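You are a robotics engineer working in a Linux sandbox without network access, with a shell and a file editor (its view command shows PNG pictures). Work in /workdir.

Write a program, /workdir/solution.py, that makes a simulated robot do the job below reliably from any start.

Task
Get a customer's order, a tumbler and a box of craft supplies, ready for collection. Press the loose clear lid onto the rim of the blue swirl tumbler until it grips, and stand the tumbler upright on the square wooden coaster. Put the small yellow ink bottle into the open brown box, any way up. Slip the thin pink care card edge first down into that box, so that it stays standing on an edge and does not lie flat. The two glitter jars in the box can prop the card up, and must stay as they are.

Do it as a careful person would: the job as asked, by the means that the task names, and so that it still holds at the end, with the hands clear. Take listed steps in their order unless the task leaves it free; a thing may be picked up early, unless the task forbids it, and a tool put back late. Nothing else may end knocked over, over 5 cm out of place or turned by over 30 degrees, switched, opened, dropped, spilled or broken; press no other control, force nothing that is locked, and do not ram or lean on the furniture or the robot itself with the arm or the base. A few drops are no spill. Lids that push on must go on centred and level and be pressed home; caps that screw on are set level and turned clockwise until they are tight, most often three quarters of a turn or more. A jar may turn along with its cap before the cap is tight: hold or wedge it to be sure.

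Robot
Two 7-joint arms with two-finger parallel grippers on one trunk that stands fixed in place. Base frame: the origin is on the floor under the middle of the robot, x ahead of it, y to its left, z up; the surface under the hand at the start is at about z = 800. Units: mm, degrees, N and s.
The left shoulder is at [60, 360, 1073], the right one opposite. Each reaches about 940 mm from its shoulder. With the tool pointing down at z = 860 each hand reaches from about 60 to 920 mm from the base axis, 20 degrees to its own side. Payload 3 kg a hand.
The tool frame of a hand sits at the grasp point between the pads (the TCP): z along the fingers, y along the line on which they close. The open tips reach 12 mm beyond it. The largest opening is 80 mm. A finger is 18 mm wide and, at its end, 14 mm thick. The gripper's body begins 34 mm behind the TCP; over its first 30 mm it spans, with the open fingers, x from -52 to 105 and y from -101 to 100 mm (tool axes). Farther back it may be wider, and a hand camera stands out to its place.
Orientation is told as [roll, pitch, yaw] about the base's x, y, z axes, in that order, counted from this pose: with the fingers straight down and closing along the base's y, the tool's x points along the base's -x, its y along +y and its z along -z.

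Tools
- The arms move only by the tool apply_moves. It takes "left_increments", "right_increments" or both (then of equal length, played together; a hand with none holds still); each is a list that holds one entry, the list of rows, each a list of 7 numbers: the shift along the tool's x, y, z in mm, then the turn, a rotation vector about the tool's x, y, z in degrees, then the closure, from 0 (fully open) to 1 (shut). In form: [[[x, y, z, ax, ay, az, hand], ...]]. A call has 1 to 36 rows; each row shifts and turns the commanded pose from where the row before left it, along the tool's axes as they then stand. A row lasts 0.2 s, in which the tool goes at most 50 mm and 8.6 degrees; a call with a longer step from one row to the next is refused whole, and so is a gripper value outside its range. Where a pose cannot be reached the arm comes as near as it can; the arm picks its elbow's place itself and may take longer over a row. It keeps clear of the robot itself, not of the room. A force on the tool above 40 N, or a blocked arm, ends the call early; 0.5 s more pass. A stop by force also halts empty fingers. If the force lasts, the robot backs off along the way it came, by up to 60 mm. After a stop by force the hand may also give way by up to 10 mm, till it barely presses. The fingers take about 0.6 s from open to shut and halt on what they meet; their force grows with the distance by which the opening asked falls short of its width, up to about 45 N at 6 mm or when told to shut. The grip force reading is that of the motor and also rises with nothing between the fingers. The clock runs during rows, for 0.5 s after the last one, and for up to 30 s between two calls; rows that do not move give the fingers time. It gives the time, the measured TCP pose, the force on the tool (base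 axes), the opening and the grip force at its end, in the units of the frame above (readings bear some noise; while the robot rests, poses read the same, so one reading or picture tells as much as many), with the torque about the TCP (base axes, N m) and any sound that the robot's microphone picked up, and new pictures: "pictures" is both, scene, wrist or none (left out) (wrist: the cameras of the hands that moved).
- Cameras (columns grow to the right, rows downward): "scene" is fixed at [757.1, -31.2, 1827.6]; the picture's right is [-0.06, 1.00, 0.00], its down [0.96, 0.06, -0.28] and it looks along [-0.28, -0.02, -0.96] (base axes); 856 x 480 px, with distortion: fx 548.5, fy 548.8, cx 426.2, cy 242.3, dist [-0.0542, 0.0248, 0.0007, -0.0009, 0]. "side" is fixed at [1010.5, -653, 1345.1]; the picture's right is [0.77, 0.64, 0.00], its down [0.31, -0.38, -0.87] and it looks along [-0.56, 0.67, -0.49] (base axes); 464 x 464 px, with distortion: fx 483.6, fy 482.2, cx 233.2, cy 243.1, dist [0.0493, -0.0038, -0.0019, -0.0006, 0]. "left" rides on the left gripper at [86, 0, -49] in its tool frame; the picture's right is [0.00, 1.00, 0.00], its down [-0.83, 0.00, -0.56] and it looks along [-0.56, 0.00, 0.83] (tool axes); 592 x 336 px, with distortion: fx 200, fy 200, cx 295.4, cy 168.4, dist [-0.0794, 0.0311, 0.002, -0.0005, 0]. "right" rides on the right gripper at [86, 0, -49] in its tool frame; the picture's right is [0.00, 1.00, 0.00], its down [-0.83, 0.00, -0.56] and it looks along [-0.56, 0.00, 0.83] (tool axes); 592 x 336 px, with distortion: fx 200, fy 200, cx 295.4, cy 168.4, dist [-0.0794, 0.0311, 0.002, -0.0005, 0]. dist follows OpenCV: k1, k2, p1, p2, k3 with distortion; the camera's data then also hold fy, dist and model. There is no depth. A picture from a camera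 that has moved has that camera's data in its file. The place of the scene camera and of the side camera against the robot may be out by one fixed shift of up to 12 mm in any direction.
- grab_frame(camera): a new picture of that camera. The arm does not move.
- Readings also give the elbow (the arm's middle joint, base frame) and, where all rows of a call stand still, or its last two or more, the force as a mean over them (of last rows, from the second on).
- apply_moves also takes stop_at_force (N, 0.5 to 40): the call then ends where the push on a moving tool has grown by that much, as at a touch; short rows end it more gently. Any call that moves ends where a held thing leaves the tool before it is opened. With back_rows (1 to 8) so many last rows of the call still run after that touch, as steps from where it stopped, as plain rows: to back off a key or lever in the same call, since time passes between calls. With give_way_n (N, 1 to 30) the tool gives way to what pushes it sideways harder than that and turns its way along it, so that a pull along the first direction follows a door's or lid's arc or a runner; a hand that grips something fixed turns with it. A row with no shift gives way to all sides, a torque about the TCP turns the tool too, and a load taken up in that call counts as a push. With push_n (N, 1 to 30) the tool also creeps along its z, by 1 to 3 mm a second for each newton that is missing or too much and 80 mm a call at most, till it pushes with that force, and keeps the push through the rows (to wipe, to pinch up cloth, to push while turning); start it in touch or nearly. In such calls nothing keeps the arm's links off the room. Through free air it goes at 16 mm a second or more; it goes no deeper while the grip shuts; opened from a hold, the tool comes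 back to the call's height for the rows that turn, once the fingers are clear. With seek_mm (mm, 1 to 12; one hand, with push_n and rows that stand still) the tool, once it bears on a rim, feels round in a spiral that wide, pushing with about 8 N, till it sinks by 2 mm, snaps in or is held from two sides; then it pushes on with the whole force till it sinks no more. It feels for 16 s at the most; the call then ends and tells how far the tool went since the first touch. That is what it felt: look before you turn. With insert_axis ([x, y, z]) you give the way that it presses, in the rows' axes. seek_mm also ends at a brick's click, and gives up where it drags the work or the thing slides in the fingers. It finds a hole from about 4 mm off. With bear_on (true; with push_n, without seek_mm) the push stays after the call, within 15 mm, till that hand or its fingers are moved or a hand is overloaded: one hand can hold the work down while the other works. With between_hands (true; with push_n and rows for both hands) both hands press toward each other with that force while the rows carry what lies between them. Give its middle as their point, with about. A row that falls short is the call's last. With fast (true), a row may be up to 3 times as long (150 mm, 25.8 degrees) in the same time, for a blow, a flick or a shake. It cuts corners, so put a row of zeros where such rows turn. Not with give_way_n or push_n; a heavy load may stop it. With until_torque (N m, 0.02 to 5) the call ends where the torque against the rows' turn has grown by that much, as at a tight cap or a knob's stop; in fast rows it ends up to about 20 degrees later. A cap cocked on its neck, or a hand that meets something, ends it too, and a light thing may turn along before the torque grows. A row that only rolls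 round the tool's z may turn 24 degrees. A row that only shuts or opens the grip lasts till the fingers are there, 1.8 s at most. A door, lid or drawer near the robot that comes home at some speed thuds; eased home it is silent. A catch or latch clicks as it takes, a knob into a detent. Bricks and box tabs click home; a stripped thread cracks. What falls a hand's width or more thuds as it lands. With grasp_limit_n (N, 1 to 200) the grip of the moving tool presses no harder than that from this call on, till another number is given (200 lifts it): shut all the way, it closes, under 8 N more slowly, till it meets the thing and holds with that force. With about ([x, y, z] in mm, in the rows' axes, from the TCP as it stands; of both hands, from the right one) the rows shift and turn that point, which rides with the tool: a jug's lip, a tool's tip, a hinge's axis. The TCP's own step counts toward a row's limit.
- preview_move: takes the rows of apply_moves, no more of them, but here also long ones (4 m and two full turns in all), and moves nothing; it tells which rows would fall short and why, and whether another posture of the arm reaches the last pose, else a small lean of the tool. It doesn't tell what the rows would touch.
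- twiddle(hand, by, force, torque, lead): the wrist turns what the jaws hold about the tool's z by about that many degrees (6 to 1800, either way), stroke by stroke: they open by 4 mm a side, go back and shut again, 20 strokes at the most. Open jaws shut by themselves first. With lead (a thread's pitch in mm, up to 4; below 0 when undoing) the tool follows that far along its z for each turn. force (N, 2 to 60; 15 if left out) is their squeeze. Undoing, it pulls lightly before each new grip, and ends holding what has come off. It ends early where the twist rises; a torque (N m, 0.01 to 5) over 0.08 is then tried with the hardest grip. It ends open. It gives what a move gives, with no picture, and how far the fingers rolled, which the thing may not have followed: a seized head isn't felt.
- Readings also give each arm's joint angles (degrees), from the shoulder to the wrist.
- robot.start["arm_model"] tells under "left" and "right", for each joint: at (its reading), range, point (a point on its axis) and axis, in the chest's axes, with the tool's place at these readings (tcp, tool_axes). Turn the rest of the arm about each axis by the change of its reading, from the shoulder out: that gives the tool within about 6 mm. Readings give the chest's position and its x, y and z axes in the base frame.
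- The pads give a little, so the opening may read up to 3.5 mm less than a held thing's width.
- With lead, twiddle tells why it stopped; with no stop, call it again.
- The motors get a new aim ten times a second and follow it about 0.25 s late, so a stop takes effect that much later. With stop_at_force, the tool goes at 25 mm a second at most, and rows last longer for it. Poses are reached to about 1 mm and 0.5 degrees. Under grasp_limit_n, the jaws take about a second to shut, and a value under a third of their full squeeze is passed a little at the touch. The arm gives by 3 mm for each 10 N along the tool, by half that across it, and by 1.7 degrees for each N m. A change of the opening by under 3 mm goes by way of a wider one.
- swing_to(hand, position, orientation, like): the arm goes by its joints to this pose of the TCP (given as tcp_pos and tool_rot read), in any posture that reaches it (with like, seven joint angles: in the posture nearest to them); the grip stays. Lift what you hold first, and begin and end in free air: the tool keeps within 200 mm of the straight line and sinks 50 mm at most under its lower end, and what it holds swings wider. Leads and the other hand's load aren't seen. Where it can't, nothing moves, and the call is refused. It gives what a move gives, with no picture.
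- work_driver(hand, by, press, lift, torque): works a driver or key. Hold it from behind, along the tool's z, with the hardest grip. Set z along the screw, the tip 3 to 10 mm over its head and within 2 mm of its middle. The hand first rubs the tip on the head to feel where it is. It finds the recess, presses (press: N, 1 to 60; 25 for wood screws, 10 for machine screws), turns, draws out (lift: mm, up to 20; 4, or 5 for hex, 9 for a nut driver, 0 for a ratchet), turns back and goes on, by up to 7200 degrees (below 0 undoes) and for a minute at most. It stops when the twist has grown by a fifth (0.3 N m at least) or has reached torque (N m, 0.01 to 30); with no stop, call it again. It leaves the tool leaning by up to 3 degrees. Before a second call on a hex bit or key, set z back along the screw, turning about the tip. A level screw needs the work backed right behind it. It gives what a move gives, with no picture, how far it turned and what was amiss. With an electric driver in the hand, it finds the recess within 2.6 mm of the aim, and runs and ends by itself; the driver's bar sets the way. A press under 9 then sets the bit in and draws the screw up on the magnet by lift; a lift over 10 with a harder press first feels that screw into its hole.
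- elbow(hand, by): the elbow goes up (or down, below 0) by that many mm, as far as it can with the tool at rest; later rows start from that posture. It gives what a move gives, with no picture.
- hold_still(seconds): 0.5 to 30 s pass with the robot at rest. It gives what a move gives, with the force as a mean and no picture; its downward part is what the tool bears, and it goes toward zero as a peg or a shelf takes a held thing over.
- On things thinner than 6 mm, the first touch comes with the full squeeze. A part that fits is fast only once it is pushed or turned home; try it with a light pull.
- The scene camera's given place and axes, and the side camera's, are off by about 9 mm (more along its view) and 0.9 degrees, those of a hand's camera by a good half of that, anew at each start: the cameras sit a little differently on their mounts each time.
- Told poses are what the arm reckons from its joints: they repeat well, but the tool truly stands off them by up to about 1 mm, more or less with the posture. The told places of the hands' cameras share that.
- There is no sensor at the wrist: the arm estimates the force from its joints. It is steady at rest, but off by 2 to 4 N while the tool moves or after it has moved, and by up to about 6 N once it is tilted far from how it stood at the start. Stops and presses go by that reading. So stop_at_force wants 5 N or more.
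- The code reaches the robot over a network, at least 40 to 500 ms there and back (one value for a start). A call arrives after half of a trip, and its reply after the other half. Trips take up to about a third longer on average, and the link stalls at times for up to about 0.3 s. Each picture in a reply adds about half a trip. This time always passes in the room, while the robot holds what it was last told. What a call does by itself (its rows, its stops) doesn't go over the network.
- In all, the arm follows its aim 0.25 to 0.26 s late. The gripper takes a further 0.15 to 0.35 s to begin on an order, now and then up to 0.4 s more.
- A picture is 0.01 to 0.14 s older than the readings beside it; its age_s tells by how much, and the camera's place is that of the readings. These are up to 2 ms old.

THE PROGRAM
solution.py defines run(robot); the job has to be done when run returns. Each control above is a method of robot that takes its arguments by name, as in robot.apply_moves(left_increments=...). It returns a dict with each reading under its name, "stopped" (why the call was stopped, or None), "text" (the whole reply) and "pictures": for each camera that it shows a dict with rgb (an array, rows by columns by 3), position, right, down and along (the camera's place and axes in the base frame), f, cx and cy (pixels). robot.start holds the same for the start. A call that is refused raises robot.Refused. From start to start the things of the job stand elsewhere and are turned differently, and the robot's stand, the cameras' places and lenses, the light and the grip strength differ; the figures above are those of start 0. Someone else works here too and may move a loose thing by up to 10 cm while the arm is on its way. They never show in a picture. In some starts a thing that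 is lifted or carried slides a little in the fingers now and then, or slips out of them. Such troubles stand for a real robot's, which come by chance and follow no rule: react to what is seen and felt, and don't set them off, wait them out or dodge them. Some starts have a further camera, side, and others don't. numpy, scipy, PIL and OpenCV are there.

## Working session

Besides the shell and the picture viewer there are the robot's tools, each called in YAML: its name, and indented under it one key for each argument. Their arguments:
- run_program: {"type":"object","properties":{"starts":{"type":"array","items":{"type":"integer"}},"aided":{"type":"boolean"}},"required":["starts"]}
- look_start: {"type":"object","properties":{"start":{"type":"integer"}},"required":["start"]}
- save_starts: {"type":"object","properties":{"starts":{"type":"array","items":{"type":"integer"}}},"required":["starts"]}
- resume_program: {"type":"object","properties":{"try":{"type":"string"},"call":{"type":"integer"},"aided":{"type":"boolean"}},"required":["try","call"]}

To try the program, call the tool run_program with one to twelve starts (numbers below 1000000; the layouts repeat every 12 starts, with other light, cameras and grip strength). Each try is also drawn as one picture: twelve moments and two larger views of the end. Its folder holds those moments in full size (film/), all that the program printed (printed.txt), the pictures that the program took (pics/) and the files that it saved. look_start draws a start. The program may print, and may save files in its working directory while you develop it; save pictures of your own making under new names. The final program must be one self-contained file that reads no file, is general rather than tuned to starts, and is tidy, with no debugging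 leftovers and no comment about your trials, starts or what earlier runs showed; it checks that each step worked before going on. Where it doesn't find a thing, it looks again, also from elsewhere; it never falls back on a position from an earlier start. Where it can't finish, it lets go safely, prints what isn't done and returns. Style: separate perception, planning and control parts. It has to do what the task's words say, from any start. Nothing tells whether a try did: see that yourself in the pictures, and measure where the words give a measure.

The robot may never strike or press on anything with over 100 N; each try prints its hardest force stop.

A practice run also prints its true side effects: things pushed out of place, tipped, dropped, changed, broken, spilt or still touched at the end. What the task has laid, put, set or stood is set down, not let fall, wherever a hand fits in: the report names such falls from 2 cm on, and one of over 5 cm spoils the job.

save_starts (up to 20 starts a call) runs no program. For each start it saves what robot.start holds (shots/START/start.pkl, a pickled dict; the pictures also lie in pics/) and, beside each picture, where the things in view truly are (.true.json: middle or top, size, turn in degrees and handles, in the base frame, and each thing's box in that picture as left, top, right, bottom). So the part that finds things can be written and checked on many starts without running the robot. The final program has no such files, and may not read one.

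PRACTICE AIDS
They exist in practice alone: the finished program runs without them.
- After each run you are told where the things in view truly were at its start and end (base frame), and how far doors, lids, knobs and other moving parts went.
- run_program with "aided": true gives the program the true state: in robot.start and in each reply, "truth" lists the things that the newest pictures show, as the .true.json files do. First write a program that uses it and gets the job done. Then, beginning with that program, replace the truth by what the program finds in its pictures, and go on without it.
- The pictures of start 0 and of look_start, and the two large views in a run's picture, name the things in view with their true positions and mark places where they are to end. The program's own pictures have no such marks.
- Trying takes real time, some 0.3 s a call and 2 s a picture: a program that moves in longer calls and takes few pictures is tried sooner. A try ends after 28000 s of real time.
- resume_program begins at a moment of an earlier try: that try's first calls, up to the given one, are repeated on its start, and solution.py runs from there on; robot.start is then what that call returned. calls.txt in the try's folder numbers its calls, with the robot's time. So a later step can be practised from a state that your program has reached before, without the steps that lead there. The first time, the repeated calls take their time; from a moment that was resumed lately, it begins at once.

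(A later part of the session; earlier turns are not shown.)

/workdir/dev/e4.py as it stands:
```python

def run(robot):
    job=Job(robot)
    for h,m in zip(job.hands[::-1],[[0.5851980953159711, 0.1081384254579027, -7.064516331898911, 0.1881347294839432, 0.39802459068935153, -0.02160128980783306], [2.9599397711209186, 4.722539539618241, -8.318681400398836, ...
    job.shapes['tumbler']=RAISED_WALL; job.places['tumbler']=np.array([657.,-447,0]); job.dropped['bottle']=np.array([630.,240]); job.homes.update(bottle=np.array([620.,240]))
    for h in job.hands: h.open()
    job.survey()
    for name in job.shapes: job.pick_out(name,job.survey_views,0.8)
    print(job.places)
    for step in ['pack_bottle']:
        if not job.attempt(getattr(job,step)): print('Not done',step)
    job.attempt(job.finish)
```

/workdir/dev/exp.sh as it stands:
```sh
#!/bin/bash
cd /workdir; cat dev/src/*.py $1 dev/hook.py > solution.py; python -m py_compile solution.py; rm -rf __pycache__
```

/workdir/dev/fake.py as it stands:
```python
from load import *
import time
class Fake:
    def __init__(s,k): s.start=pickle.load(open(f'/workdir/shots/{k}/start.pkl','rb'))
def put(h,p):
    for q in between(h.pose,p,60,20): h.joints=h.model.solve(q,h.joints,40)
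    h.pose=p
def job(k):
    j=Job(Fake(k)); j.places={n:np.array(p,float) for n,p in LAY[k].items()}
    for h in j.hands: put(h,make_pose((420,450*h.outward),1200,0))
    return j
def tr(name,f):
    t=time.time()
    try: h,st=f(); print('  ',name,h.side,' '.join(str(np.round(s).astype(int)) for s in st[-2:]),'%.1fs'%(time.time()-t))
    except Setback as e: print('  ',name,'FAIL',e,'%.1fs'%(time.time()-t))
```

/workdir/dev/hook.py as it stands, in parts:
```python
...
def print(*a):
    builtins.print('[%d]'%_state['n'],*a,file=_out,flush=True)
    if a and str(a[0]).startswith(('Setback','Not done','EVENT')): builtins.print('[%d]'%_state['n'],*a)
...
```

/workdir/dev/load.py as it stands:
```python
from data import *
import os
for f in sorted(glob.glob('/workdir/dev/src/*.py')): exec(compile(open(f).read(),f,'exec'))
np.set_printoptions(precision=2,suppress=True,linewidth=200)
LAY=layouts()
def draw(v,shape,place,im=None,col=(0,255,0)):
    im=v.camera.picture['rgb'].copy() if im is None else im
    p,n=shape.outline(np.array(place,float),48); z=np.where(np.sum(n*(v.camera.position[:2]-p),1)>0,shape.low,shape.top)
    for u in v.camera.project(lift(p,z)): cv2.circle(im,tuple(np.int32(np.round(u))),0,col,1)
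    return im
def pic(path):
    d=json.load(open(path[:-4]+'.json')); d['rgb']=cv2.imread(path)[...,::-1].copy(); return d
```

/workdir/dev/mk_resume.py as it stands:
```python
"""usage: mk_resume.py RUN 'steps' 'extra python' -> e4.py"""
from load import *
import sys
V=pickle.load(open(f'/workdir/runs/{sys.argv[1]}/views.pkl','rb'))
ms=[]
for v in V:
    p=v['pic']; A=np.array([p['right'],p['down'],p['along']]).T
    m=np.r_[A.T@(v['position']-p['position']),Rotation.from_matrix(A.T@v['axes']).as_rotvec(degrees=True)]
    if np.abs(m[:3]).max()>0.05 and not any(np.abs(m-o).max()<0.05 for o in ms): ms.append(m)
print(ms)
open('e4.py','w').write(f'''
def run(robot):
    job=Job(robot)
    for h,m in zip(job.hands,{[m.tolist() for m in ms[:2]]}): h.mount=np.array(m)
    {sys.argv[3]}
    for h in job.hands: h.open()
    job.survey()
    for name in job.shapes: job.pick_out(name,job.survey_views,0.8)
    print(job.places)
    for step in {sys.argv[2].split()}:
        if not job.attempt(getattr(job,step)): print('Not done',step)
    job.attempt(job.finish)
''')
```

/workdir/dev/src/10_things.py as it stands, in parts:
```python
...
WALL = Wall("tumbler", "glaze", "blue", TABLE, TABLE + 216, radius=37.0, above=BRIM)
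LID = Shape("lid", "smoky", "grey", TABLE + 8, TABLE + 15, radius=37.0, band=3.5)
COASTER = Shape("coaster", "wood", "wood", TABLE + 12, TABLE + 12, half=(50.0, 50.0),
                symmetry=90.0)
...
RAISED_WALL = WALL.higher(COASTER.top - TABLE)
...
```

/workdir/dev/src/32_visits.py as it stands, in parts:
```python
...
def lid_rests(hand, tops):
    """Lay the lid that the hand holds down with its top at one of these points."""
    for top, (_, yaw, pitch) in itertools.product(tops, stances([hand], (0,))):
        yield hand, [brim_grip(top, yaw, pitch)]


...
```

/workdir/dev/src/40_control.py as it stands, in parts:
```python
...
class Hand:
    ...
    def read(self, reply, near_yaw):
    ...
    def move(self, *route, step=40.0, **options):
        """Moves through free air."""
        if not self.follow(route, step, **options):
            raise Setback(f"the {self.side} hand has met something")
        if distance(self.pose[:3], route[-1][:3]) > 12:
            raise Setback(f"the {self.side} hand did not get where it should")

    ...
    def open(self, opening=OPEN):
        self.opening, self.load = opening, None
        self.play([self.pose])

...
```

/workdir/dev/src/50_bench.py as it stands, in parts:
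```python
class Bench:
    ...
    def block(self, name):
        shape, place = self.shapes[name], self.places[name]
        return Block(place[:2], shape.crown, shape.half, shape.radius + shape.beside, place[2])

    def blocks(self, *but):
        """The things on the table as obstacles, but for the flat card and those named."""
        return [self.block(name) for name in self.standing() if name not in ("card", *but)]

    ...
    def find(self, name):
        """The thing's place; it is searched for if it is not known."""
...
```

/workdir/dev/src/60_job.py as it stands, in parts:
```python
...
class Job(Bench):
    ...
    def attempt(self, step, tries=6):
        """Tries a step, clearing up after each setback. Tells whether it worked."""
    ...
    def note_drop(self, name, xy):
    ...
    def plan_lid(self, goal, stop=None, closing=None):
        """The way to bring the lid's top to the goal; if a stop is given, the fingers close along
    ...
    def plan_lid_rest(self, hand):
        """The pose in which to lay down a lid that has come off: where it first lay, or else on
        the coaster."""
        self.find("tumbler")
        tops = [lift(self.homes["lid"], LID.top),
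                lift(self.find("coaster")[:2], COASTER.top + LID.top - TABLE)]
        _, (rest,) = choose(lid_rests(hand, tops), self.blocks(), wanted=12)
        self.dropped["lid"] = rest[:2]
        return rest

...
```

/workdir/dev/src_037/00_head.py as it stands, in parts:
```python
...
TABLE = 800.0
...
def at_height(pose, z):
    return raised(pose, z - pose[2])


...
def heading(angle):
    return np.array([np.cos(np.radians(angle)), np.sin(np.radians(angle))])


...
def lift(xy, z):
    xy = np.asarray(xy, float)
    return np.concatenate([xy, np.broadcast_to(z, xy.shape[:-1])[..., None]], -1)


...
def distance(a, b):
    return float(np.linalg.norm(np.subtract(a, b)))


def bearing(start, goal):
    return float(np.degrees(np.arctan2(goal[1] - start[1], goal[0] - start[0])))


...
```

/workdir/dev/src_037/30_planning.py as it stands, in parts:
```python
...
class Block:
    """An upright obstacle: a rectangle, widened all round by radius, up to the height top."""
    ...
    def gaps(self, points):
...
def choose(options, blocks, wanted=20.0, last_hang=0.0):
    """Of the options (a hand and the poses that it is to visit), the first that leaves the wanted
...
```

```bash
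cd /workdir/dev; python mk_resume.py 042_start105 'stand_tumbler' "pass" | cut -c1-300; python - <<'E'
s=open('e4.py').read()
a=s.index("    pass"); 
s=s[:a]+'''    job.places.update(coaster=np.array([478.,-192,58]),box=np.array([650.,50,-90]),tumbler=np.array([560.,-326,0]))
    job.homes['lid']=np.array([490.,-50]); job.shapes['tumbler']=WALL
    job.sounds+=['snap','pop']; job.busy.opening=0.0; job.upset=True
    job.note_drop('tumbler',job.busy.pose[:2])
    if not job.attempt(job.stand_tumbler): print('Not done')
    job.attempt(job.finish)
'''
open('e4.py','w').write(s)
E
cat e4.py | head -5 | cut -c1-200; ./exp.sh dev/e4.py; cat t_plan2.py | head -30
```

```text
[array([-2.39,  3.57, -3.79, -0.28,  0.05,  0.18]), array([ 3.3 ,  1.07,  1.91,  0.04, -0.2 ,  0.13])]

def run(robot):
    job=Job(robot)
    for h,m in zip(job.hands,[[-2.386462201967452, 3.5702568196202296, -3.7948934456794623, -0.284237687166413, 0.046624591909624875, 0.17999001252905658], [3.2981814939756604, 1.0711366202993078, 1.9
    job.places.update(coaster=np.array([478.,-192,58]),box=np.array([650.,50,-90]),tumbler=np.array([560.,-326,0]))
from load import *
class Fake:
    def __init__(s,k): s.start=pickle.load(open(f'/workdir/shots/{k}/start.pkl','rb'))
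j=Job(Fake(1)); j.places={n:np.array(p,float) for n,p in LAY[1].items()}; P=j.places
h=j.hands[0]; h.pose=np.array([878.7,-265.4,960.8,0.2,-19.9,-0.1]); h.joints=h.model.solve(h.pose,np.array([-16,55,37,66,-40,50,25.]),40)
print(h.model.low,h.model.high)
for q in (at_height(h.pose,1093),make_pose((420,-450),1200,0)):
    for p in between(h.pose,q,40,7): h.joints=h.model.solve(p,h.joints,40)
    h.pose=q
print(h.joints)
P['tumbler'][:2]=521.9,62.6
B=j.blocks('tumbler')
for hand,stops in tumbler_visits([h],WALL,P['tumbler'],P['coaster']):
    if stops[1][4]<45: continue
    route=[h.pose]
    for s in stops: route+=route_over(route[-1],s,B,205 if s is stops[-1] else 50)
    J=h.joints; worst=99; room=999
    for a,b in zip(route,route[1:]):
        for p in between(a,b,60,20):
            J=h.model.solve(p,J)
            if J is None: break
            sl=np.minimum(J-h.model.low,h.model.high-J)
            if sl.min()<worst: worst,wj,wp=sl.min(),J,p
            c,r=h.model.balls(J); room=min(room,gripper_gap(p,B),least_gap(c,B,r))
        if J is None: print('none at',p); break
    print(stops[1][5].round(),'slack %.0f room %.0f'%(worst,room),wj.round(),wp.round(),[h.model.may_reach(s) for s in stops])
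```

resume_program:
  try: "runs/042_start105"
  call: 105
  aided: true

```text
start 105: the program ran to its end; ended at 373 s after 123 calls; force stops 0; side effects: none; picture: runs/043_start105/film.png
truly, at the start (base frame, mm): blue swirl tumbler middle [560.0, -326.0, 908.0], turned 163.0 degrees; wooden coaster middle [478.0, -192.0, 806.0], turned -122.0 degrees; yellow ink bottle middle [570.0, 290.0, 843.0], turned 0.0 degrees; packing box middle [650.0, 50.0, 844.0], turned -90.0 degrees; care card middle [472.0, 180.0, 801.0], turned -93.0 degrees; gift carton top [650.0, 50.0, 804.0], turned -90.0 degrees; lid middle [650.0, 95.0, 887.0], turned -90.0 degrees; lid middle [650.0, 5.0, 887.0], turned -90.0 degrees; ink bottle cap middle [570.0, 290.0, 873.0], turned 0.0 degrees; glitter jar middle [650.0, 95.0, 847.0], turned -90.0 degrees; glitter jar middle [650.0, 5.0, 847.0], turned -90.0 degrees; tumbler lid middle [490.0, -50.0, 807.0], turned -90.0 degrees; turner arm middle [850.0, 145.0, 896.0], turned 90.0 degrees; black tumbler middle [850.0, 35.0, 895.0], turned 90.0 degrees; ink bottle cap middle [711.0, -301.0, 873.0], turned -71.0 degrees; ink bottle cap middle [711.0, -358.0, 873.0], turned -70.0 degrees
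truly, at the end (base frame, mm): blue swirl tumbler middle [559.0, -330.0, 908.0], turned 160.0 degrees; wooden coaster middle [478.0, -192.0, 806.0], turned -122.0 degrees; yellow ink bottle middle [570.0, 290.0, 843.0], turned 0.0 degrees; packing box middle [650.0, 50.0, 844.0], turned -90.0 degrees; care card middle [472.0, 180.0, 801.0], turned -93.0 degrees; gift carton top [650.0, 50.0, 804.0], turned -90.0 degrees; ink bottle cap middle [570.0, 290.0, 873.0], turned 0.0 degrees; tumbler lid middle [550.0, -407.0, 807.0], turned 102.0 degrees; ink bottle cap middle [712.0, -476.0, 873.0], turned -106.0 degrees; ink bottle cap middle [713.0, -419.0, 873.0], turned -89.0 degrees; ink bottle cap middle [711.0, -358.0, 873.0], turned -70.0 degrees
truly, parts that move: turner switch turns from -12 (shut) to 12 (open) degrees: -12 at the start, -12 to -12 on the way, -12 at the end; drive socket turns from 0 (shut) to 360 (open) degrees: 0 at the start, 0 to 0 on the way, 0 at the end
[0] EVENT pop None
[8] EVENT thud stopped in row 6 (right hand): the held thing left the tool; the commanded pose is now the measured one
[8] Setback: the lid has slipped out of the hand.
[63] Setback: no way to reach the place was found.
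[77] Setback: no way to reach the place was found.
[91] Setback: no way to reach the place was found.
[105] Setback: no way to reach the place was found.
[119] Setback: no way to reach the place was found.
[119] Not done
```

```bash
cd /workdir; awk -F'[][]' '$2>=0 && $2<=64' runs/043_start105/trace.txt | cut -c1-170
```

```text
[0]        start stopped: None heard: pop
[0] EVENT pop None
[1]       true lid [ 559. -328. 1079. -103.    0.]  in right [ 2.4  0.  12.1] w 72.3
[2]       true lid [ 418. -449. 1185. -103.    2.]  in right [ 2.1  0.7 14.8] w 72.0
[3]       true lid [ 417. -450. 1187. -103.    2.]  in right [ 3.1 -0.3 12.8] w 72.0
[7]    pick tumbler 3 False true [ 559. -330.  908.  160.    0.]
[8]       true lid [ 554. -403.  827.  164.   42.] 
[8]        apply_moves stopped: stopped in row 6 (right hand): the held thing left the tool; the commanded pose is now the measured one heard: thud
[8] EVENT thud stopped in row 6 (right hand): the held thing left the tool; the commanded pose is now the measured one
[8] Setback: the lid has slipped out of the hand.
[9]       true lid [ 550. -407.  807.  102.    0.] 
[17]    pick tumbler 3 False true [ 559. -330.  908.  160.    0.]
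[18]    at right [ 561.1 -267.7 1099.6    0.4    0.3    0.2] [-16.  -8.  25. 123.   4.  65.   7.]
[20]    pick tumbler 4 ('glaze', 1016.0, array([ 561.8, -337.3,    0. ])) true [ 559. -330.  908.  160.    0.]
[23]    at left [ 650.2   49.5 1047.2    0.1    0.1   -0. ] [14. 23. 16. 92. -7. 66. 32.]
[25]    see box brown 888.0 (array([646.2,  57.5, -90.1]), 'q 0.75', 'err', array([-3.8,  7.5]))
[32]    pick lid 3 False true [ 550. -407.  807.  102.    0.]
[33]    at right [ 483.2 -306.8 1100.3   -0.1    0.    -0.1] [-16. -24.  21. 138.   9.  65.  -0.]
[35]    pick lid 4 False true [ 550. -407.  807.  102.    0.]
[36]    at right [ 483.9 -428.4 1099.9   -0.    -0.1   -0.1] [-23. -22.  13. 137.   5.  65. -14.]
[38]    pick lid 5 False true [ 550. -407.  807.  102.    0.]
[41]    at left [ 430.1  149.3 1100.7   -0.2    0.     0.2] [  8. -24.  20. 138.   9.  65.  22.]
[43]    pick lid 6 False true [ 550. -407.  807.  102.    0.]
[46]    at right [ 428.2 -200.2 1099.7   -0.2    0.     0.3] [-14. -32.  33. 141.  18.  68.   8.]
[48]    pick lid 7 False true [ 550. -407.  807.  102.    0.]
[51]    at left [ 600.2  379.3 1099.3   -0.2   -0.2  -60.3] [  9.  -2. -11. 117.  -0.  65. -62.]
[53]    pick lid 8 False true [ 550. -407.  807.  102.    0.]
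[56]    at right [ 599.6 -419.8 1099.5    0.     0.2   60.1] [-13.  -2.   6. 117.   0.  66. -66.]
[58]    pick lid 9 ('smoky', 815.0, array([ 556.2, -406.6,    0. ])) true [ 550. -407.  807.  102.    0.]
[59]    at right [ 556.8 -406.2 1065.2    0.     0.    -0.1] [-14.  -8.   8. 128.   1.  59.  -6.]
[61]    see lid smoky 815.0 (array([ 553.4, -413.1,    0. ]), 'q 0.90', 'err', array([ 3.4, -6.1]))
[63] Setback: no way to reach the place was found.
```

```bash
cd /workdir/dev; python - <<'E'
def edit(p,*pairs):
    s=open(p).read()
    for a,b in pairs:
        assert s.count(a)==1,(p,a,s.count(a))
        s=s.replace(a,b)
    open(p,'w').write(s)
edit('src/60_job.py',
('''        the coaster."""
        self.find("tumbler")
        tops = [lift(self.homes["lid"], LID.top),
                lift(self.find("coaster")[:2], COASTER.top + LID.top - TABLE)]
        _, (rest,) = choose(lid_rests(hand, tops), self.blocks(), wanted=12)
''','''        the coaster. The tumbler may stand anywhere on the way that the hand has come."""
        hand.move(at_height(hand.pose, RAISED_WALL.crown + 45), step=15)
        start, end = self.homes["tumbler"], self.dropped["tumbler"]
        way = Block((start + end) / 2, RAISED_WALL.top, (distance(start, end) / 2, 0),
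                    WALL.radius + 5, bearing(start, end))
        tops = [lift(self.homes["lid"], LID.top),
                lift(self.places["coaster"][:2], COASTER.top + LID.top - TABLE)]
        _, (rest,) = choose(lid_rests(hand, tops), self.blocks() + [way], wanted=12)
'''))
E
cat > t_lidmap2.py <<'E'
from fake import *
for k in range(12):
    j=job(k); j.shapes['tumbler']=WALL; T=j.places['tumbler'].copy(); home=j.places['lid'][:2].copy(); edge=j.places['box'][0]-250
    line=''
    for d in (75,85,100):
        for a in range(0,360,30):
            xy=T[:2]+d*heading(a); j.places['lid']=np.r_[xy,0]
            if xy[0]<edge+10 or j.block('box').gaps(lift([xy],800.))[0]<37: line+=' '; continue
            try: j.plan_lid(lift(home,LID.top)); line+='.'
            except Setback: line+='X'
        line+=' | '
    print('%2d'%k,line,T[:2],flush=True)
E
time python t_lidmap2.py
```

```text
 0 XXX.....XXXX | XXX... ..XXX | XXX..   .XXX |  [ 591. -220.]
 1   XX......X  |    X......   |    X......   |  [525.  62.]
 2 XXX.     XXX | X...     X.. | ....     X.. |  [ 493. -403.]
 3 XXX.....XXXX | XXX.....XXXX | XXX..   .XXX |  [ 546. -286.]
 4 XX.....XXXXX | X..... ..XX. | .....   .X.. |  [ 539. -324.]
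 5 XX  .....XXX | X   ......XX | X   ......XX |  [ 620. -150.]
 6 X....   XXXX | X...     XXX | ....     XX. |  [ 499. -282.]
 7 XXX.....XXXX | X.X... ..XXX | ..X..   .X.. |  [ 592. -340.]
 8 XXX..   .XXX | XXX..   .XXX | XXX..   .XXX |  [ 522. -212.]
 9 XX......XXXX | X........XX. | .........X.. |  [ 560. -326.]
10 XXX.....XXXX | X..... .XXX. | .....   .X.. |  [ 540. -373.]
11 XXXX.....XXX | X........XXX | X........X.. |  [ 679. -314.]
real	4m8.352s
user	4m8.252s
sys	0m0.105s
```

```bash
cd /workdir/dev; cat > edit.py <<'E'
def edit(p,*pairs):
    s=open(p).read()
    for a,b in pairs:
        assert s.count(a)==1,(p,a,s.count(a))
        s=s.replace(a,b)
    open(p,'w').write(s)
E
sed -n '/# The tumbler/,/# The bottle/p' src/60_job.py; sed -n '/def retrieve_lid/,/def lay_lid/p;/def plan_lid_rest/,/def lid_seat/p' src/60_job.py; sed -n '/^def top_grasps/,/^def righted/p' src/32_visits.py
```

```text
    # The tumbler

    def tumbler_stands(self):
        off = distance(self.places["tumbler"][:2], self.find("coaster")[:2])
        print("tumbler off the coaster's middle", off)  # DBG
        return self.shapes["tumbler"] == RAISED_WALL and off < 10

    def way_to_coaster_is_free(self):
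        tumbler, coaster = self.places["tumbler"], self.places["coaster"]
        if distance(tumbler[:2], coaster[:2]) > 300:
            return False
        middle = (tumbler + coaster) / 2
        view = self.look_from(vantages(self.nearest_hands(middle), COASTER, middle, up=160))
        view.hide(self.shapes["tumbler"].corners(tumbler, 5))
        view.hide(COASTER.corners(coaster, 5))
        free = way_is_bare(view, tumbler, coaster, WALL.radius + 25)
        print("way free", free)  # DBG
        return free

    def take_tumbler(self):
        """Gives the hand, and the pose in which it would stand the tumbler on the coaster."""
        def plan():
            options = grasps(hands, wall, self.places["tumbler"], self.places["coaster"])
            return choose(options, self.blocks("tumbler"), wanted=15, last_hang=205)

        wall, hands = self.shapes["tumbler"], self.nearest_hands(self.places["coaster"])
        grasps = top_grasps
        try:
            self.replan(plan)
        except Setback:
            hands, grasps = hands[:1], side_grasps
            out = hands[0].outward
            self.swing_out(hands[0], make_pose((600, 150 * out), TABLE + 400, -165 * out, 88),
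                           AHEAD_POSTURE)
        hand, (_, grasp, stand) = self.approach("tumbler", plan)
        hand.settle(backed(grasp, 42 if hand.upright() else 65))
        hand.move(grasp, step=4, stop_at_force=6)
        self.take(hand, "tumbler")
        return hand, stand

    def lower_tumbler(self, hand):
        """Lowers the tumbler onto the coaster; anew if it is seen to hang askew in the fingers."""
        for last_try in (False, False, True):
            if not hand.lower(34, force=5):
                raise Setback("the tumbler did not come to stand on the coaster")
            if last_try or not hand.upright():
                return
            offset = base_offset(hand.view(with_load=True), self.places["coaster"])
            print("stand height", hand.pose[2] - 1012, "base", offset)  # DBG
            if np.hypot(*offset) < 5:
                return
            hand.move(raised(hand.pose, 10), raised(righted(hand.pose, offset), 10), step=4, turn=1)

    def stand_tumbler(self):
        if "tumbler" in self.dropped and not self.snapped():
            self.close_tumbler()
        self.shapes["tumbler"] = self.on_tumbler(WALL)
        self.inspect("tumbler")
        if self.tumbler_stands():
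            return
        if self.shapes["tumbler"] == WALL:
            self.inspect("coaster")
        low = self.way_to_coaster_is_free()
        hand, stand = self.take_tumbler()
        over = raised(stand, 27)
        hand.move(at_height(hand.pose, over[2]), step=8)
        if low:
            hand.move(over, step=25)
        else:
            self.travel(hand, over)
        self.confirm(hand, "coaster")
        self.lower_tumbler(hand)
        self.shapes["tumbler"] = RAISED_WALL
        self.places["tumbler"] = self.places["coaster"] * [1, 1, 0]
        hand.let_go(OPEN)
        if hand.upright():
            hand.move(shifted(hand.pose, -35 * heading(stand[5])))
        else:
            hand.move(backed(hand.pose, 55))
        if not (self.sight(hand.view(), "tumbler") and self.tumbler_stands()):
            raise Setback("the tumbler does not stand in the middle of the coaster")
        self.park(hand)

    # The bottle
    def plan_lid_rest(self, hand):
        """The pose in which to lay down a lid that has come off: where it first lay, or else on
        the coaster. The tumbler may stand anywhere on the way that the hand has come."""
        hand.move(at_height(hand.pose, RAISED_WALL.crown + 45), step=15)
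        start, end = self.homes["tumbler"], self.dropped["tumbler"]
        way = Block((start + end) / 2, RAISED_WALL.top, (distance(start, end) / 2, 0),
                    WALL.radius + 5, bearing(start, end))
        tops = [lift(self.homes["lid"], LID.top),
                lift(self.places["coaster"][:2], COASTER.top + LID.top - TABLE)]
        _, (rest,) = choose(lid_rests(hand, tops), self.blocks() + [way], wanted=12)
        self.dropped["lid"] = rest[:2]
        return rest

    def lid_seat(self):
    def retrieve_lid(self):
        """Brings a lid that has dropped back to where it first lay, the right way up."""
        hand, goal = self.pick_up("lid", lambda: self.plan_lid(lift(self.homes["lid"], LID.top)))
        upside_down = hand.width < BRIM_GRIP
        self.set_down(hand, goal, LID)
        if upside_down:
            self.turn_lid_over()
        del self.dropped["lid"]

    def take_lid(self):
        """Gives the hand, and the yaw at which it is to lay the lid on the tumbler."""
        def plan():
            return self.plan_lid(self.lid_seat())

        def plan_rim():
            hand, (_, _, seat) = plan()
            return hand, [raised(seat, 45), seat]

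        self.find("tumbler")
        self.shapes["tumbler"] = self.on_tumbler(RIM)
        for name in ("box", "lid"):
            self.inspect(name)
        if "lid" in self.dropped:
            self.retrieve_lid()
        self.inspect("tumbler")
        self.approach("tumbler", plan_rim)
        hand, seat = self.pick_up("lid", plan)
        if hand.width < BRIM_GRIP:
            self.dropped["lid"] = self.places["lid"][:2]
            raise Setback("the lid is not held by its brim")
        return hand, seat[5]

    def lay_lid(self):
def top_grasps(hands, wall, place, coaster):
    """Look, grasp the tumbler from above, just under its lid, and stand it on the coaster."""
    onto_coaster = lift(coaster[:2] - place[:2], COASTER.top - wall.low)
    for hand, yaw, pitch in stances(hands, (0,), (10, -10)):
        grasp = grip_pose(lift(place[:2], wall.top - (11 if pitch else 16)), yaw, pitch,
                          ahead=5 if pitch else 0)
        look = shifted(grasp, lift(-80 * heading(yaw), 70))
        yield hand, [look, grasp, shifted(grasp, onto_coaster)]


def side_grasps(hands, wall, place, coaster):
    """The same with the hand pointing ahead, its camera on top, which reaches farther."""
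    for hand, aside in itertools.product(hands, (40, 30, 50)):
        first, last = (bearing(hand.model.shoulder, xy) + (aside - 180) * hand.outward
                       for xy in (place, coaster))
        grasp = grip_pose(lift(place[:2], wall.top - 22), first, 90, ahead=6)
        stand = grip_pose(lift(coaster[:2], RAISED_WALL.top - 22), last, 90, ahead=6)
        yield hand, [raised(backed(grasp, 120), 15), grasp, stand]


def righted(pose, offset):
```

```bash
cd /workdir && ls dev dev/src && wc -l dev/src/* && cat dev/src/00_head.py dev/src/10_things.py
```

```text
dev:
boxviews.py
build.sh
collect.py
data.py
e1.py
e2.py
e3.py
e4.py
edit.py
exp.sh
fake.py
hook.py
kin.py
lib0.py
list.py
load.py
m.png
m2.png
m3.png
mk_resume.py
mont.py
mounts.pkl
overlay.py
regA.pkl
regB.pkl
scenes0.png
scenes1.png
slides.py
src
src_025
src_035
src_037
src_old
sur.txt
t1.py
t2.py
t_55.py
t_66.py
t_66b.py
t_body.py
t_bot.py
t_cal.py
t_cast.py
t_cast2.py
t_cast3.py
t_col.py
t_edge.py
t_fit.py
t_ink.py
t_lean.py
t_lean2.py
t_lean3.py
t_lean4.py
t_lid.py
t_lidmap.py
t_lidmap2.py
t_pink.py
t_pink2.py
t_pink3.py
t_plan0.py
t_plan1.py
t_plan2.py
t_reg.py
t_regold.py
t_right.py
t_right2.py
t_right3.py
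t_rim.py
t_side.py
t_side2.py
t_side3.py
t_sur.py
t_v.py
t_v72.py
t_v72b.py
t_wall.py

dev/src:
00_head.py
10_things.py
20_view.py
22_fit.py
24_find.py
30_planning.py
32_visits.py
40_control.py
50_bench.py
60_job.py
  115 dev/src/00_head.py
  156 dev/src/10_things.py
   92 dev/src/20_view.py
  137 dev/src/22_fit.py
  224 dev/src/24_find.py
  186 dev/src/30_planning.py
  223 dev/src/32_visits.py
  169 dev/src/40_control.py
  230 dev/src/50_bench.py
  525 dev/src/60_job.py
 2057 total
"""Gets a tumbler and a box of craft supplies ready for collection.

The parts, in this order: what is known of the things, perception, planning, control, the job.
Units are mm, degrees and N. A pose is [x, y, z, roll, pitch, yaw] of a hand's grasp point in the
base frame: the tool, pointing down, leans by the rotation vector [roll, pitch, 0] and then turns
by yaw about the vertical. The yaw is not wrapped, so it also tells how the wrist is wound.
"""
import itertools
from dataclasses import dataclass, field, replace

import cv2
import numpy as np
from scipy.ndimage import map_coordinates, maximum_filter
from scipy.optimize import least_squares
from scipy.spatial.transform import Rotation

TABLE = 800.0


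class Setback(Exception):
    """A step did not work out; it may be tried again."""


class Slip(Setback):
    """A thing has left a hand unbidden, over the spot xy."""

    def __init__(self, name, xy):
        super().__init__(f"the {name} has slipped out of the hand")
        self.name, self.xy = name, xy


def attitude(pose):
    return Rotation.from_rotvec([0, 0, pose[5]], degrees=True) * Rotation.from_rotvec(
        [pose[3], pose[4], 0], degrees=True)


def tool_axes(pose):
    return attitude(pose).as_matrix() * [-1, 1, -1]


def read_pose(position, angles, near_yaw):
    """The pose for a position and angles as the robot tells them."""
    turn = Rotation.from_euler("xyz", angles, degrees=True)
    yaw = 2 * np.degrees(np.arctan2(*turn.as_quat()[2:]))
    lean = (Rotation.from_rotvec([0, 0, -yaw], degrees=True) * turn).as_rotvec(degrees=True)
    return np.r_[position, lean[:2], near_yaw + wrap(yaw - near_yaw)]


def make_pose(xy, z, yaw, pitch=0.0, roll=0.0):
    return np.array([xy[0], xy[1], z, roll, pitch, yaw], float)


def shifted(pose, offset):
    """A pose or a place, moved by an offset in its first two or three numbers."""
    return pose + np.r_[offset, np.zeros(len(pose) - len(offset))]


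def raised(pose, by):
    return shifted(pose, [0, 0, by])


def at_height(pose, z):
    return raised(pose, z - pose[2])


def backed(pose, by):
    """The pose that far back along the tool."""
    return shifted(pose, -by * tool_axes(pose)[:, 2])


def rolled(pose, by):
    """The pose turned by that much about the tool's own axis."""
    return np.r_[pose[:3], turn_matrix(-by) @ pose[3:5], pose[5] + by]


def heading(angle):
    return np.array([np.cos(np.radians(angle)), np.sin(np.radians(angle))])


def turn_matrix(angle):
    return np.column_stack([heading(angle), heading(angle + 90)])


def lift(xy, z):
    xy = np.asarray(xy, float)
    return np.concatenate([xy, np.broadcast_to(z, xy.shape[:-1])[..., None]], -1)


def grid(*ticks):
    return np.stack(np.meshgrid(*ticks, indexing="ij"), -1)


def square_to(directions):
    """The level directions in space that are square to these level ones."""
    return lift(directions[..., ::-1] * [-1, 1], 0)


def wrap(angle, period=360.0):
    return (angle + period / 2) % period - period / 2


def distance(a, b):
    return float(np.linalg.norm(np.subtract(a, b)))


def bearing(start, goal):
    return float(np.degrees(np.arctan2(goal[1] - start[1], goal[0] - start[0])))


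def between(start, goal, step, turn):
    """The poses from start (left out) to goal, at most step mm and turn degrees apart."""
    change = goal - start
    count = max(1.0, np.linalg.norm(change[:3]) / step, np.abs(change[3:]).sum() / turn)
    count = int(np.ceil(count))
    return [start + change * (i + 1) / count for i in range(count)]


# ----------------------------------------------------------------------------------------------
# The things
# ----------------------------------------------------------------------------------------------

def ramp(value, zero, one):
    return np.clip((value - zero) / (one - zero), 0, 1)


CUES = {
    "pink": lambda v: ramp(v.red + v.blue, 0.05, 0.5) * ramp(v.light, -2.0, -1.5),
    "wood": lambda v: ramp(-v.blue, 0.0, 0.25) * ramp(v.light, -1.1, -0.7),
    "no wood": lambda v: 1 - CUES["wood"](v),
    "brown": lambda v: ramp(-v.blue - 0.2 * np.minimum(v.light, 0), 0.05, 0.5),
    "yellow": lambda v: ramp(-v.blue - v.red, 0.2, 0.5) * ramp(v.red, -0.15, -0.05),
    "ink": lambda v: ramp(-v.blue, 0.25, 0.35) * ramp(-v.blue - 2 * v.red, 0.03, 0.2),
    "blue": lambda v: ramp(v.blue - v.red, 0.05, 0.25),
    "glaze": lambda v: np.clip(2 * (v.blue - v.red) - 0.6 * v.light, -0.5, 1.2) / 0.4,
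    "white": lambda v: ramp(v.light + np.minimum(v.blue, 0), -1.0, -0.25),
    "black": lambda v: ramp(np.exp(v.light), 0.45, 0.1),
    "dark": lambda v: ramp(np.exp(v.light), 0.7, 0.2),
    "cap": lambda v: ramp(v.light, -0.6, -1.1) * ramp(np.hypot(v.red, v.blue), 0.4, 0.25),
    "grey": lambda v: ramp(np.hypot(v.red + 0.04, v.blue), 0.2, 0.12) * ramp(v.light, -0.95, -0.7),
    "flat": lambda v: np.maximum(CUES["grey"](v), CUES["pink"](v)),
    "smoky": lambda v: np.clip(-v.light - 3 * np.clip(v.red, -0.2, 0.1), -0.8, 1.5) / 0.25,
    "veil": lambda v: np.clip(-v.light - 3 * np.clip(v.red, -0.2, 0.3), -1.5, 1.5) / 0.25,
}


@dataclass(frozen=True)
class Shape:
    """The part by which a thing shows: an upright disc (radius) or rectangle (half sides) between
    the heights low and top. Its cue is about 1 higher inside it than round it, and the cue fill
    holds for most of its inside. A place of it is [x, y, yaw]."""
    name: str
    cue: str
    fill: str
    low: float
    top: float
    radius: float = 0.0
    half: tuple = (0.0, 0.0)
    symmetry: float = 180.0  # the least turn after which a rectangle looks the same
    band: float = 5.0  # how far inside and outside the outline the cue is compared
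    above: float = 0.0  # how far the whole thing stands out above this part
    beside: float = 0.0  # and beside it
    foot: float = TABLE  # the height on which it stands

    @property
    def crown(self):
        return self.top + self.above

    def outline(self, place, count):
        """Points on the outline and the outward directions there."""
        if self.radius:
            normals = heading(np.arange(count) * 360 / count).T
            return place[:2] + normals * self.radius, normals
        along = np.tile(np.linspace(-0.85, 0.85, count // 4), 4)[:, None]
        normals = np.repeat(heading(np.arange(4) * 90.0).T, count // 4, axis=0)
        points = (normals + along * normals[:, ::-1]) * self.half
        turn = turn_matrix(place[2]).T
        return place[:2] + points @ turn, normals @ turn

    def contour(self, place, eye):
        """The outline as it shows from the eye: its points, the level directions out of it, and
        the directions along it."""
        points, normals = self.outline(place, 96)
        facing = np.sum(normals * (eye[:2] - points), axis=1) > 0
        return lift(points, np.where(facing, self.low, self.top)), normals, square_to(normals)

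    def inside(self, place, eye):
        """Points within the contour."""
        arms = self.outline(place, 32)[0] - place[:2]
        return lift(place[:2] + arms * np.array([0.3, 0.55, 0.8])[:, None, None], self.top)

    def corners(self, place, margin=0.0):
        """Points round the whole thing, with a margin."""
        margin += self.beside
        if self.radius:
            ring = heading(np.arange(0, 360, 20.0)).T * (self.radius + margin)
        else:
            ring = np.array([[1, 1], [1, -1], [-1, 1], [-1, -1]]) * np.add(self.half, margin)
        ring = place[:2] + ring @ turn_matrix(place[2]).T
        return np.vstack([lift(ring, self.foot), lift(ring, self.crown)])

    def higher(self, by, **changes):
        return replace(self, low=self.low + by, top=self.top + by, foot=self.foot + by, **changes)

    def yaws(self):
        return [0.0] if self.radius else np.arange(0, self.symmetry, 7.5)


class Wall(Shape):
    """The side of an upright cylinder: two flanks, and the near arc of its upper end."""

    def radials(self, xy, eye, fractions):
        """Directions from the axis, at fractions of the way from the nearest line to a flank."""
        toward = eye[:2] - xy
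        flank = np.arccos(np.minimum(self.radius / np.linalg.norm(toward, axis=-1), 1))
        angles = (np.arctan2(toward[..., 1], toward[..., 0])[..., None]
                  + flank[..., None] * np.asarray(fractions))
        return np.stack([np.cos(angles), np.sin(angles)], -1)

    def contour(self, place, eye):
        arc = self.radials(place[:2], eye, np.linspace(-0.85, 0.85, 40))
        flanks = self.radials(place[:2], eye, np.repeat([-1, 1], 28))
        heights = np.tile(np.linspace(self.low + 60, self.top - 6, 28), 2)
        points = np.vstack([lift(place[:2] + arc * self.radius, self.top),
                            lift(place[:2] + flanks * self.radius, heights)])
        return points, np.vstack([-arc, flanks]), np.vstack([square_to(arc), [[0, 0, 1]] * 56])

    def inside(self, place, eye):
        radials = self.radials(place[..., :2], eye, [-0.5, 0, 0.5])
        ring = place[..., None, :2] + self.radius * radials
        heights = np.linspace(self.low + 12, self.top - 8, 7)
        return np.concatenate([lift(ring, z) for z in heights], -2)


class Base(Wall):
    """The near arc of an upright cylinder's lower end."""

    def contour(self, place, eye):
        arc = self.radials(place[:2], eye, np.linspace(-1, 1, 48))
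        return lift(place[:2] + arc * self.radius, self.low), arc, square_to(arc)


BRIM = 8.0  # the thickness of the lid's brim
PLUG = 7.5  # how far the lid reaches into the tumbler
BOX_FLOOR = TABLE + 4
CLUTTER = TABLE + 120  # what is carried stays above this, to clear the things that are not tracked

RIM = Shape("tumbler", "black", "dark", TABLE + 217, TABLE + 217, radius=33.0, above=BRIM,
            beside=4.0)
WALL = Wall("tumbler", "glaze", "blue", TABLE, TABLE + 216, radius=37.0, above=BRIM)
LID = Shape("lid", "smoky", "grey", TABLE + 8, TABLE + 15, radius=37.0, band=3.5)
COASTER = Shape("coaster", "wood", "wood", TABLE + 12, TABLE + 12, half=(50.0, 50.0),
                symmetry=90.0)
CARD = Shape("card", "pink", "pink", TABLE + 1, TABLE + 2, half=(63.5, 38.0))
BOX = Shape("box", "brown", "brown", TABLE, TABLE + 88, half=(125.0, 50.0), above=5.0)
JAR = Shape("jar", "white", "white", TABLE + 83, TABLE + 93, radius=19.0, band=4.0)
CAP = Shape("bottle", "dark", "dark", TABLE + 56, TABLE + 70, radius=10.7, above=20.0, beside=4.3)

RAISED_WALL = WALL.higher(COASTER.top - TABLE)
BASE = Base("tumbler", "no wood", "blue", COASTER.top + 2, COASTER.top + 60, radius=36.5)
RAISED_LID = LID.higher(7.0, cue="veil")  # lying or leaning on the coaster
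ASKEW_LID = LID.higher(211.0)  # on the rim
FALLEN = Shape("bottle", "cap", "yellow", TABLE + 13, TABLE + 13, half=(45.0, 14.5),
               symmetry=360.0, above=16.0)  # its yaw is the heading of its cap

# The shapes by which one and the same thing may show once it has gone astray
GUISES = ((WALL, RAISED_WALL), (LID, RAISED_LID), (CAP, FALLEN))

# The widths at which the fingers stand when they hold a thing
GRIP_WIDTHS = {"lid": (10.0, 77.0), "tumbler": (67.0, 77.0), "bottle": (8.0, 31.0),
               "card": (0.6, 4.0)}
BRIM_GRIP = 69.5  # a lid that is held narrower than this is not held by its brim
```

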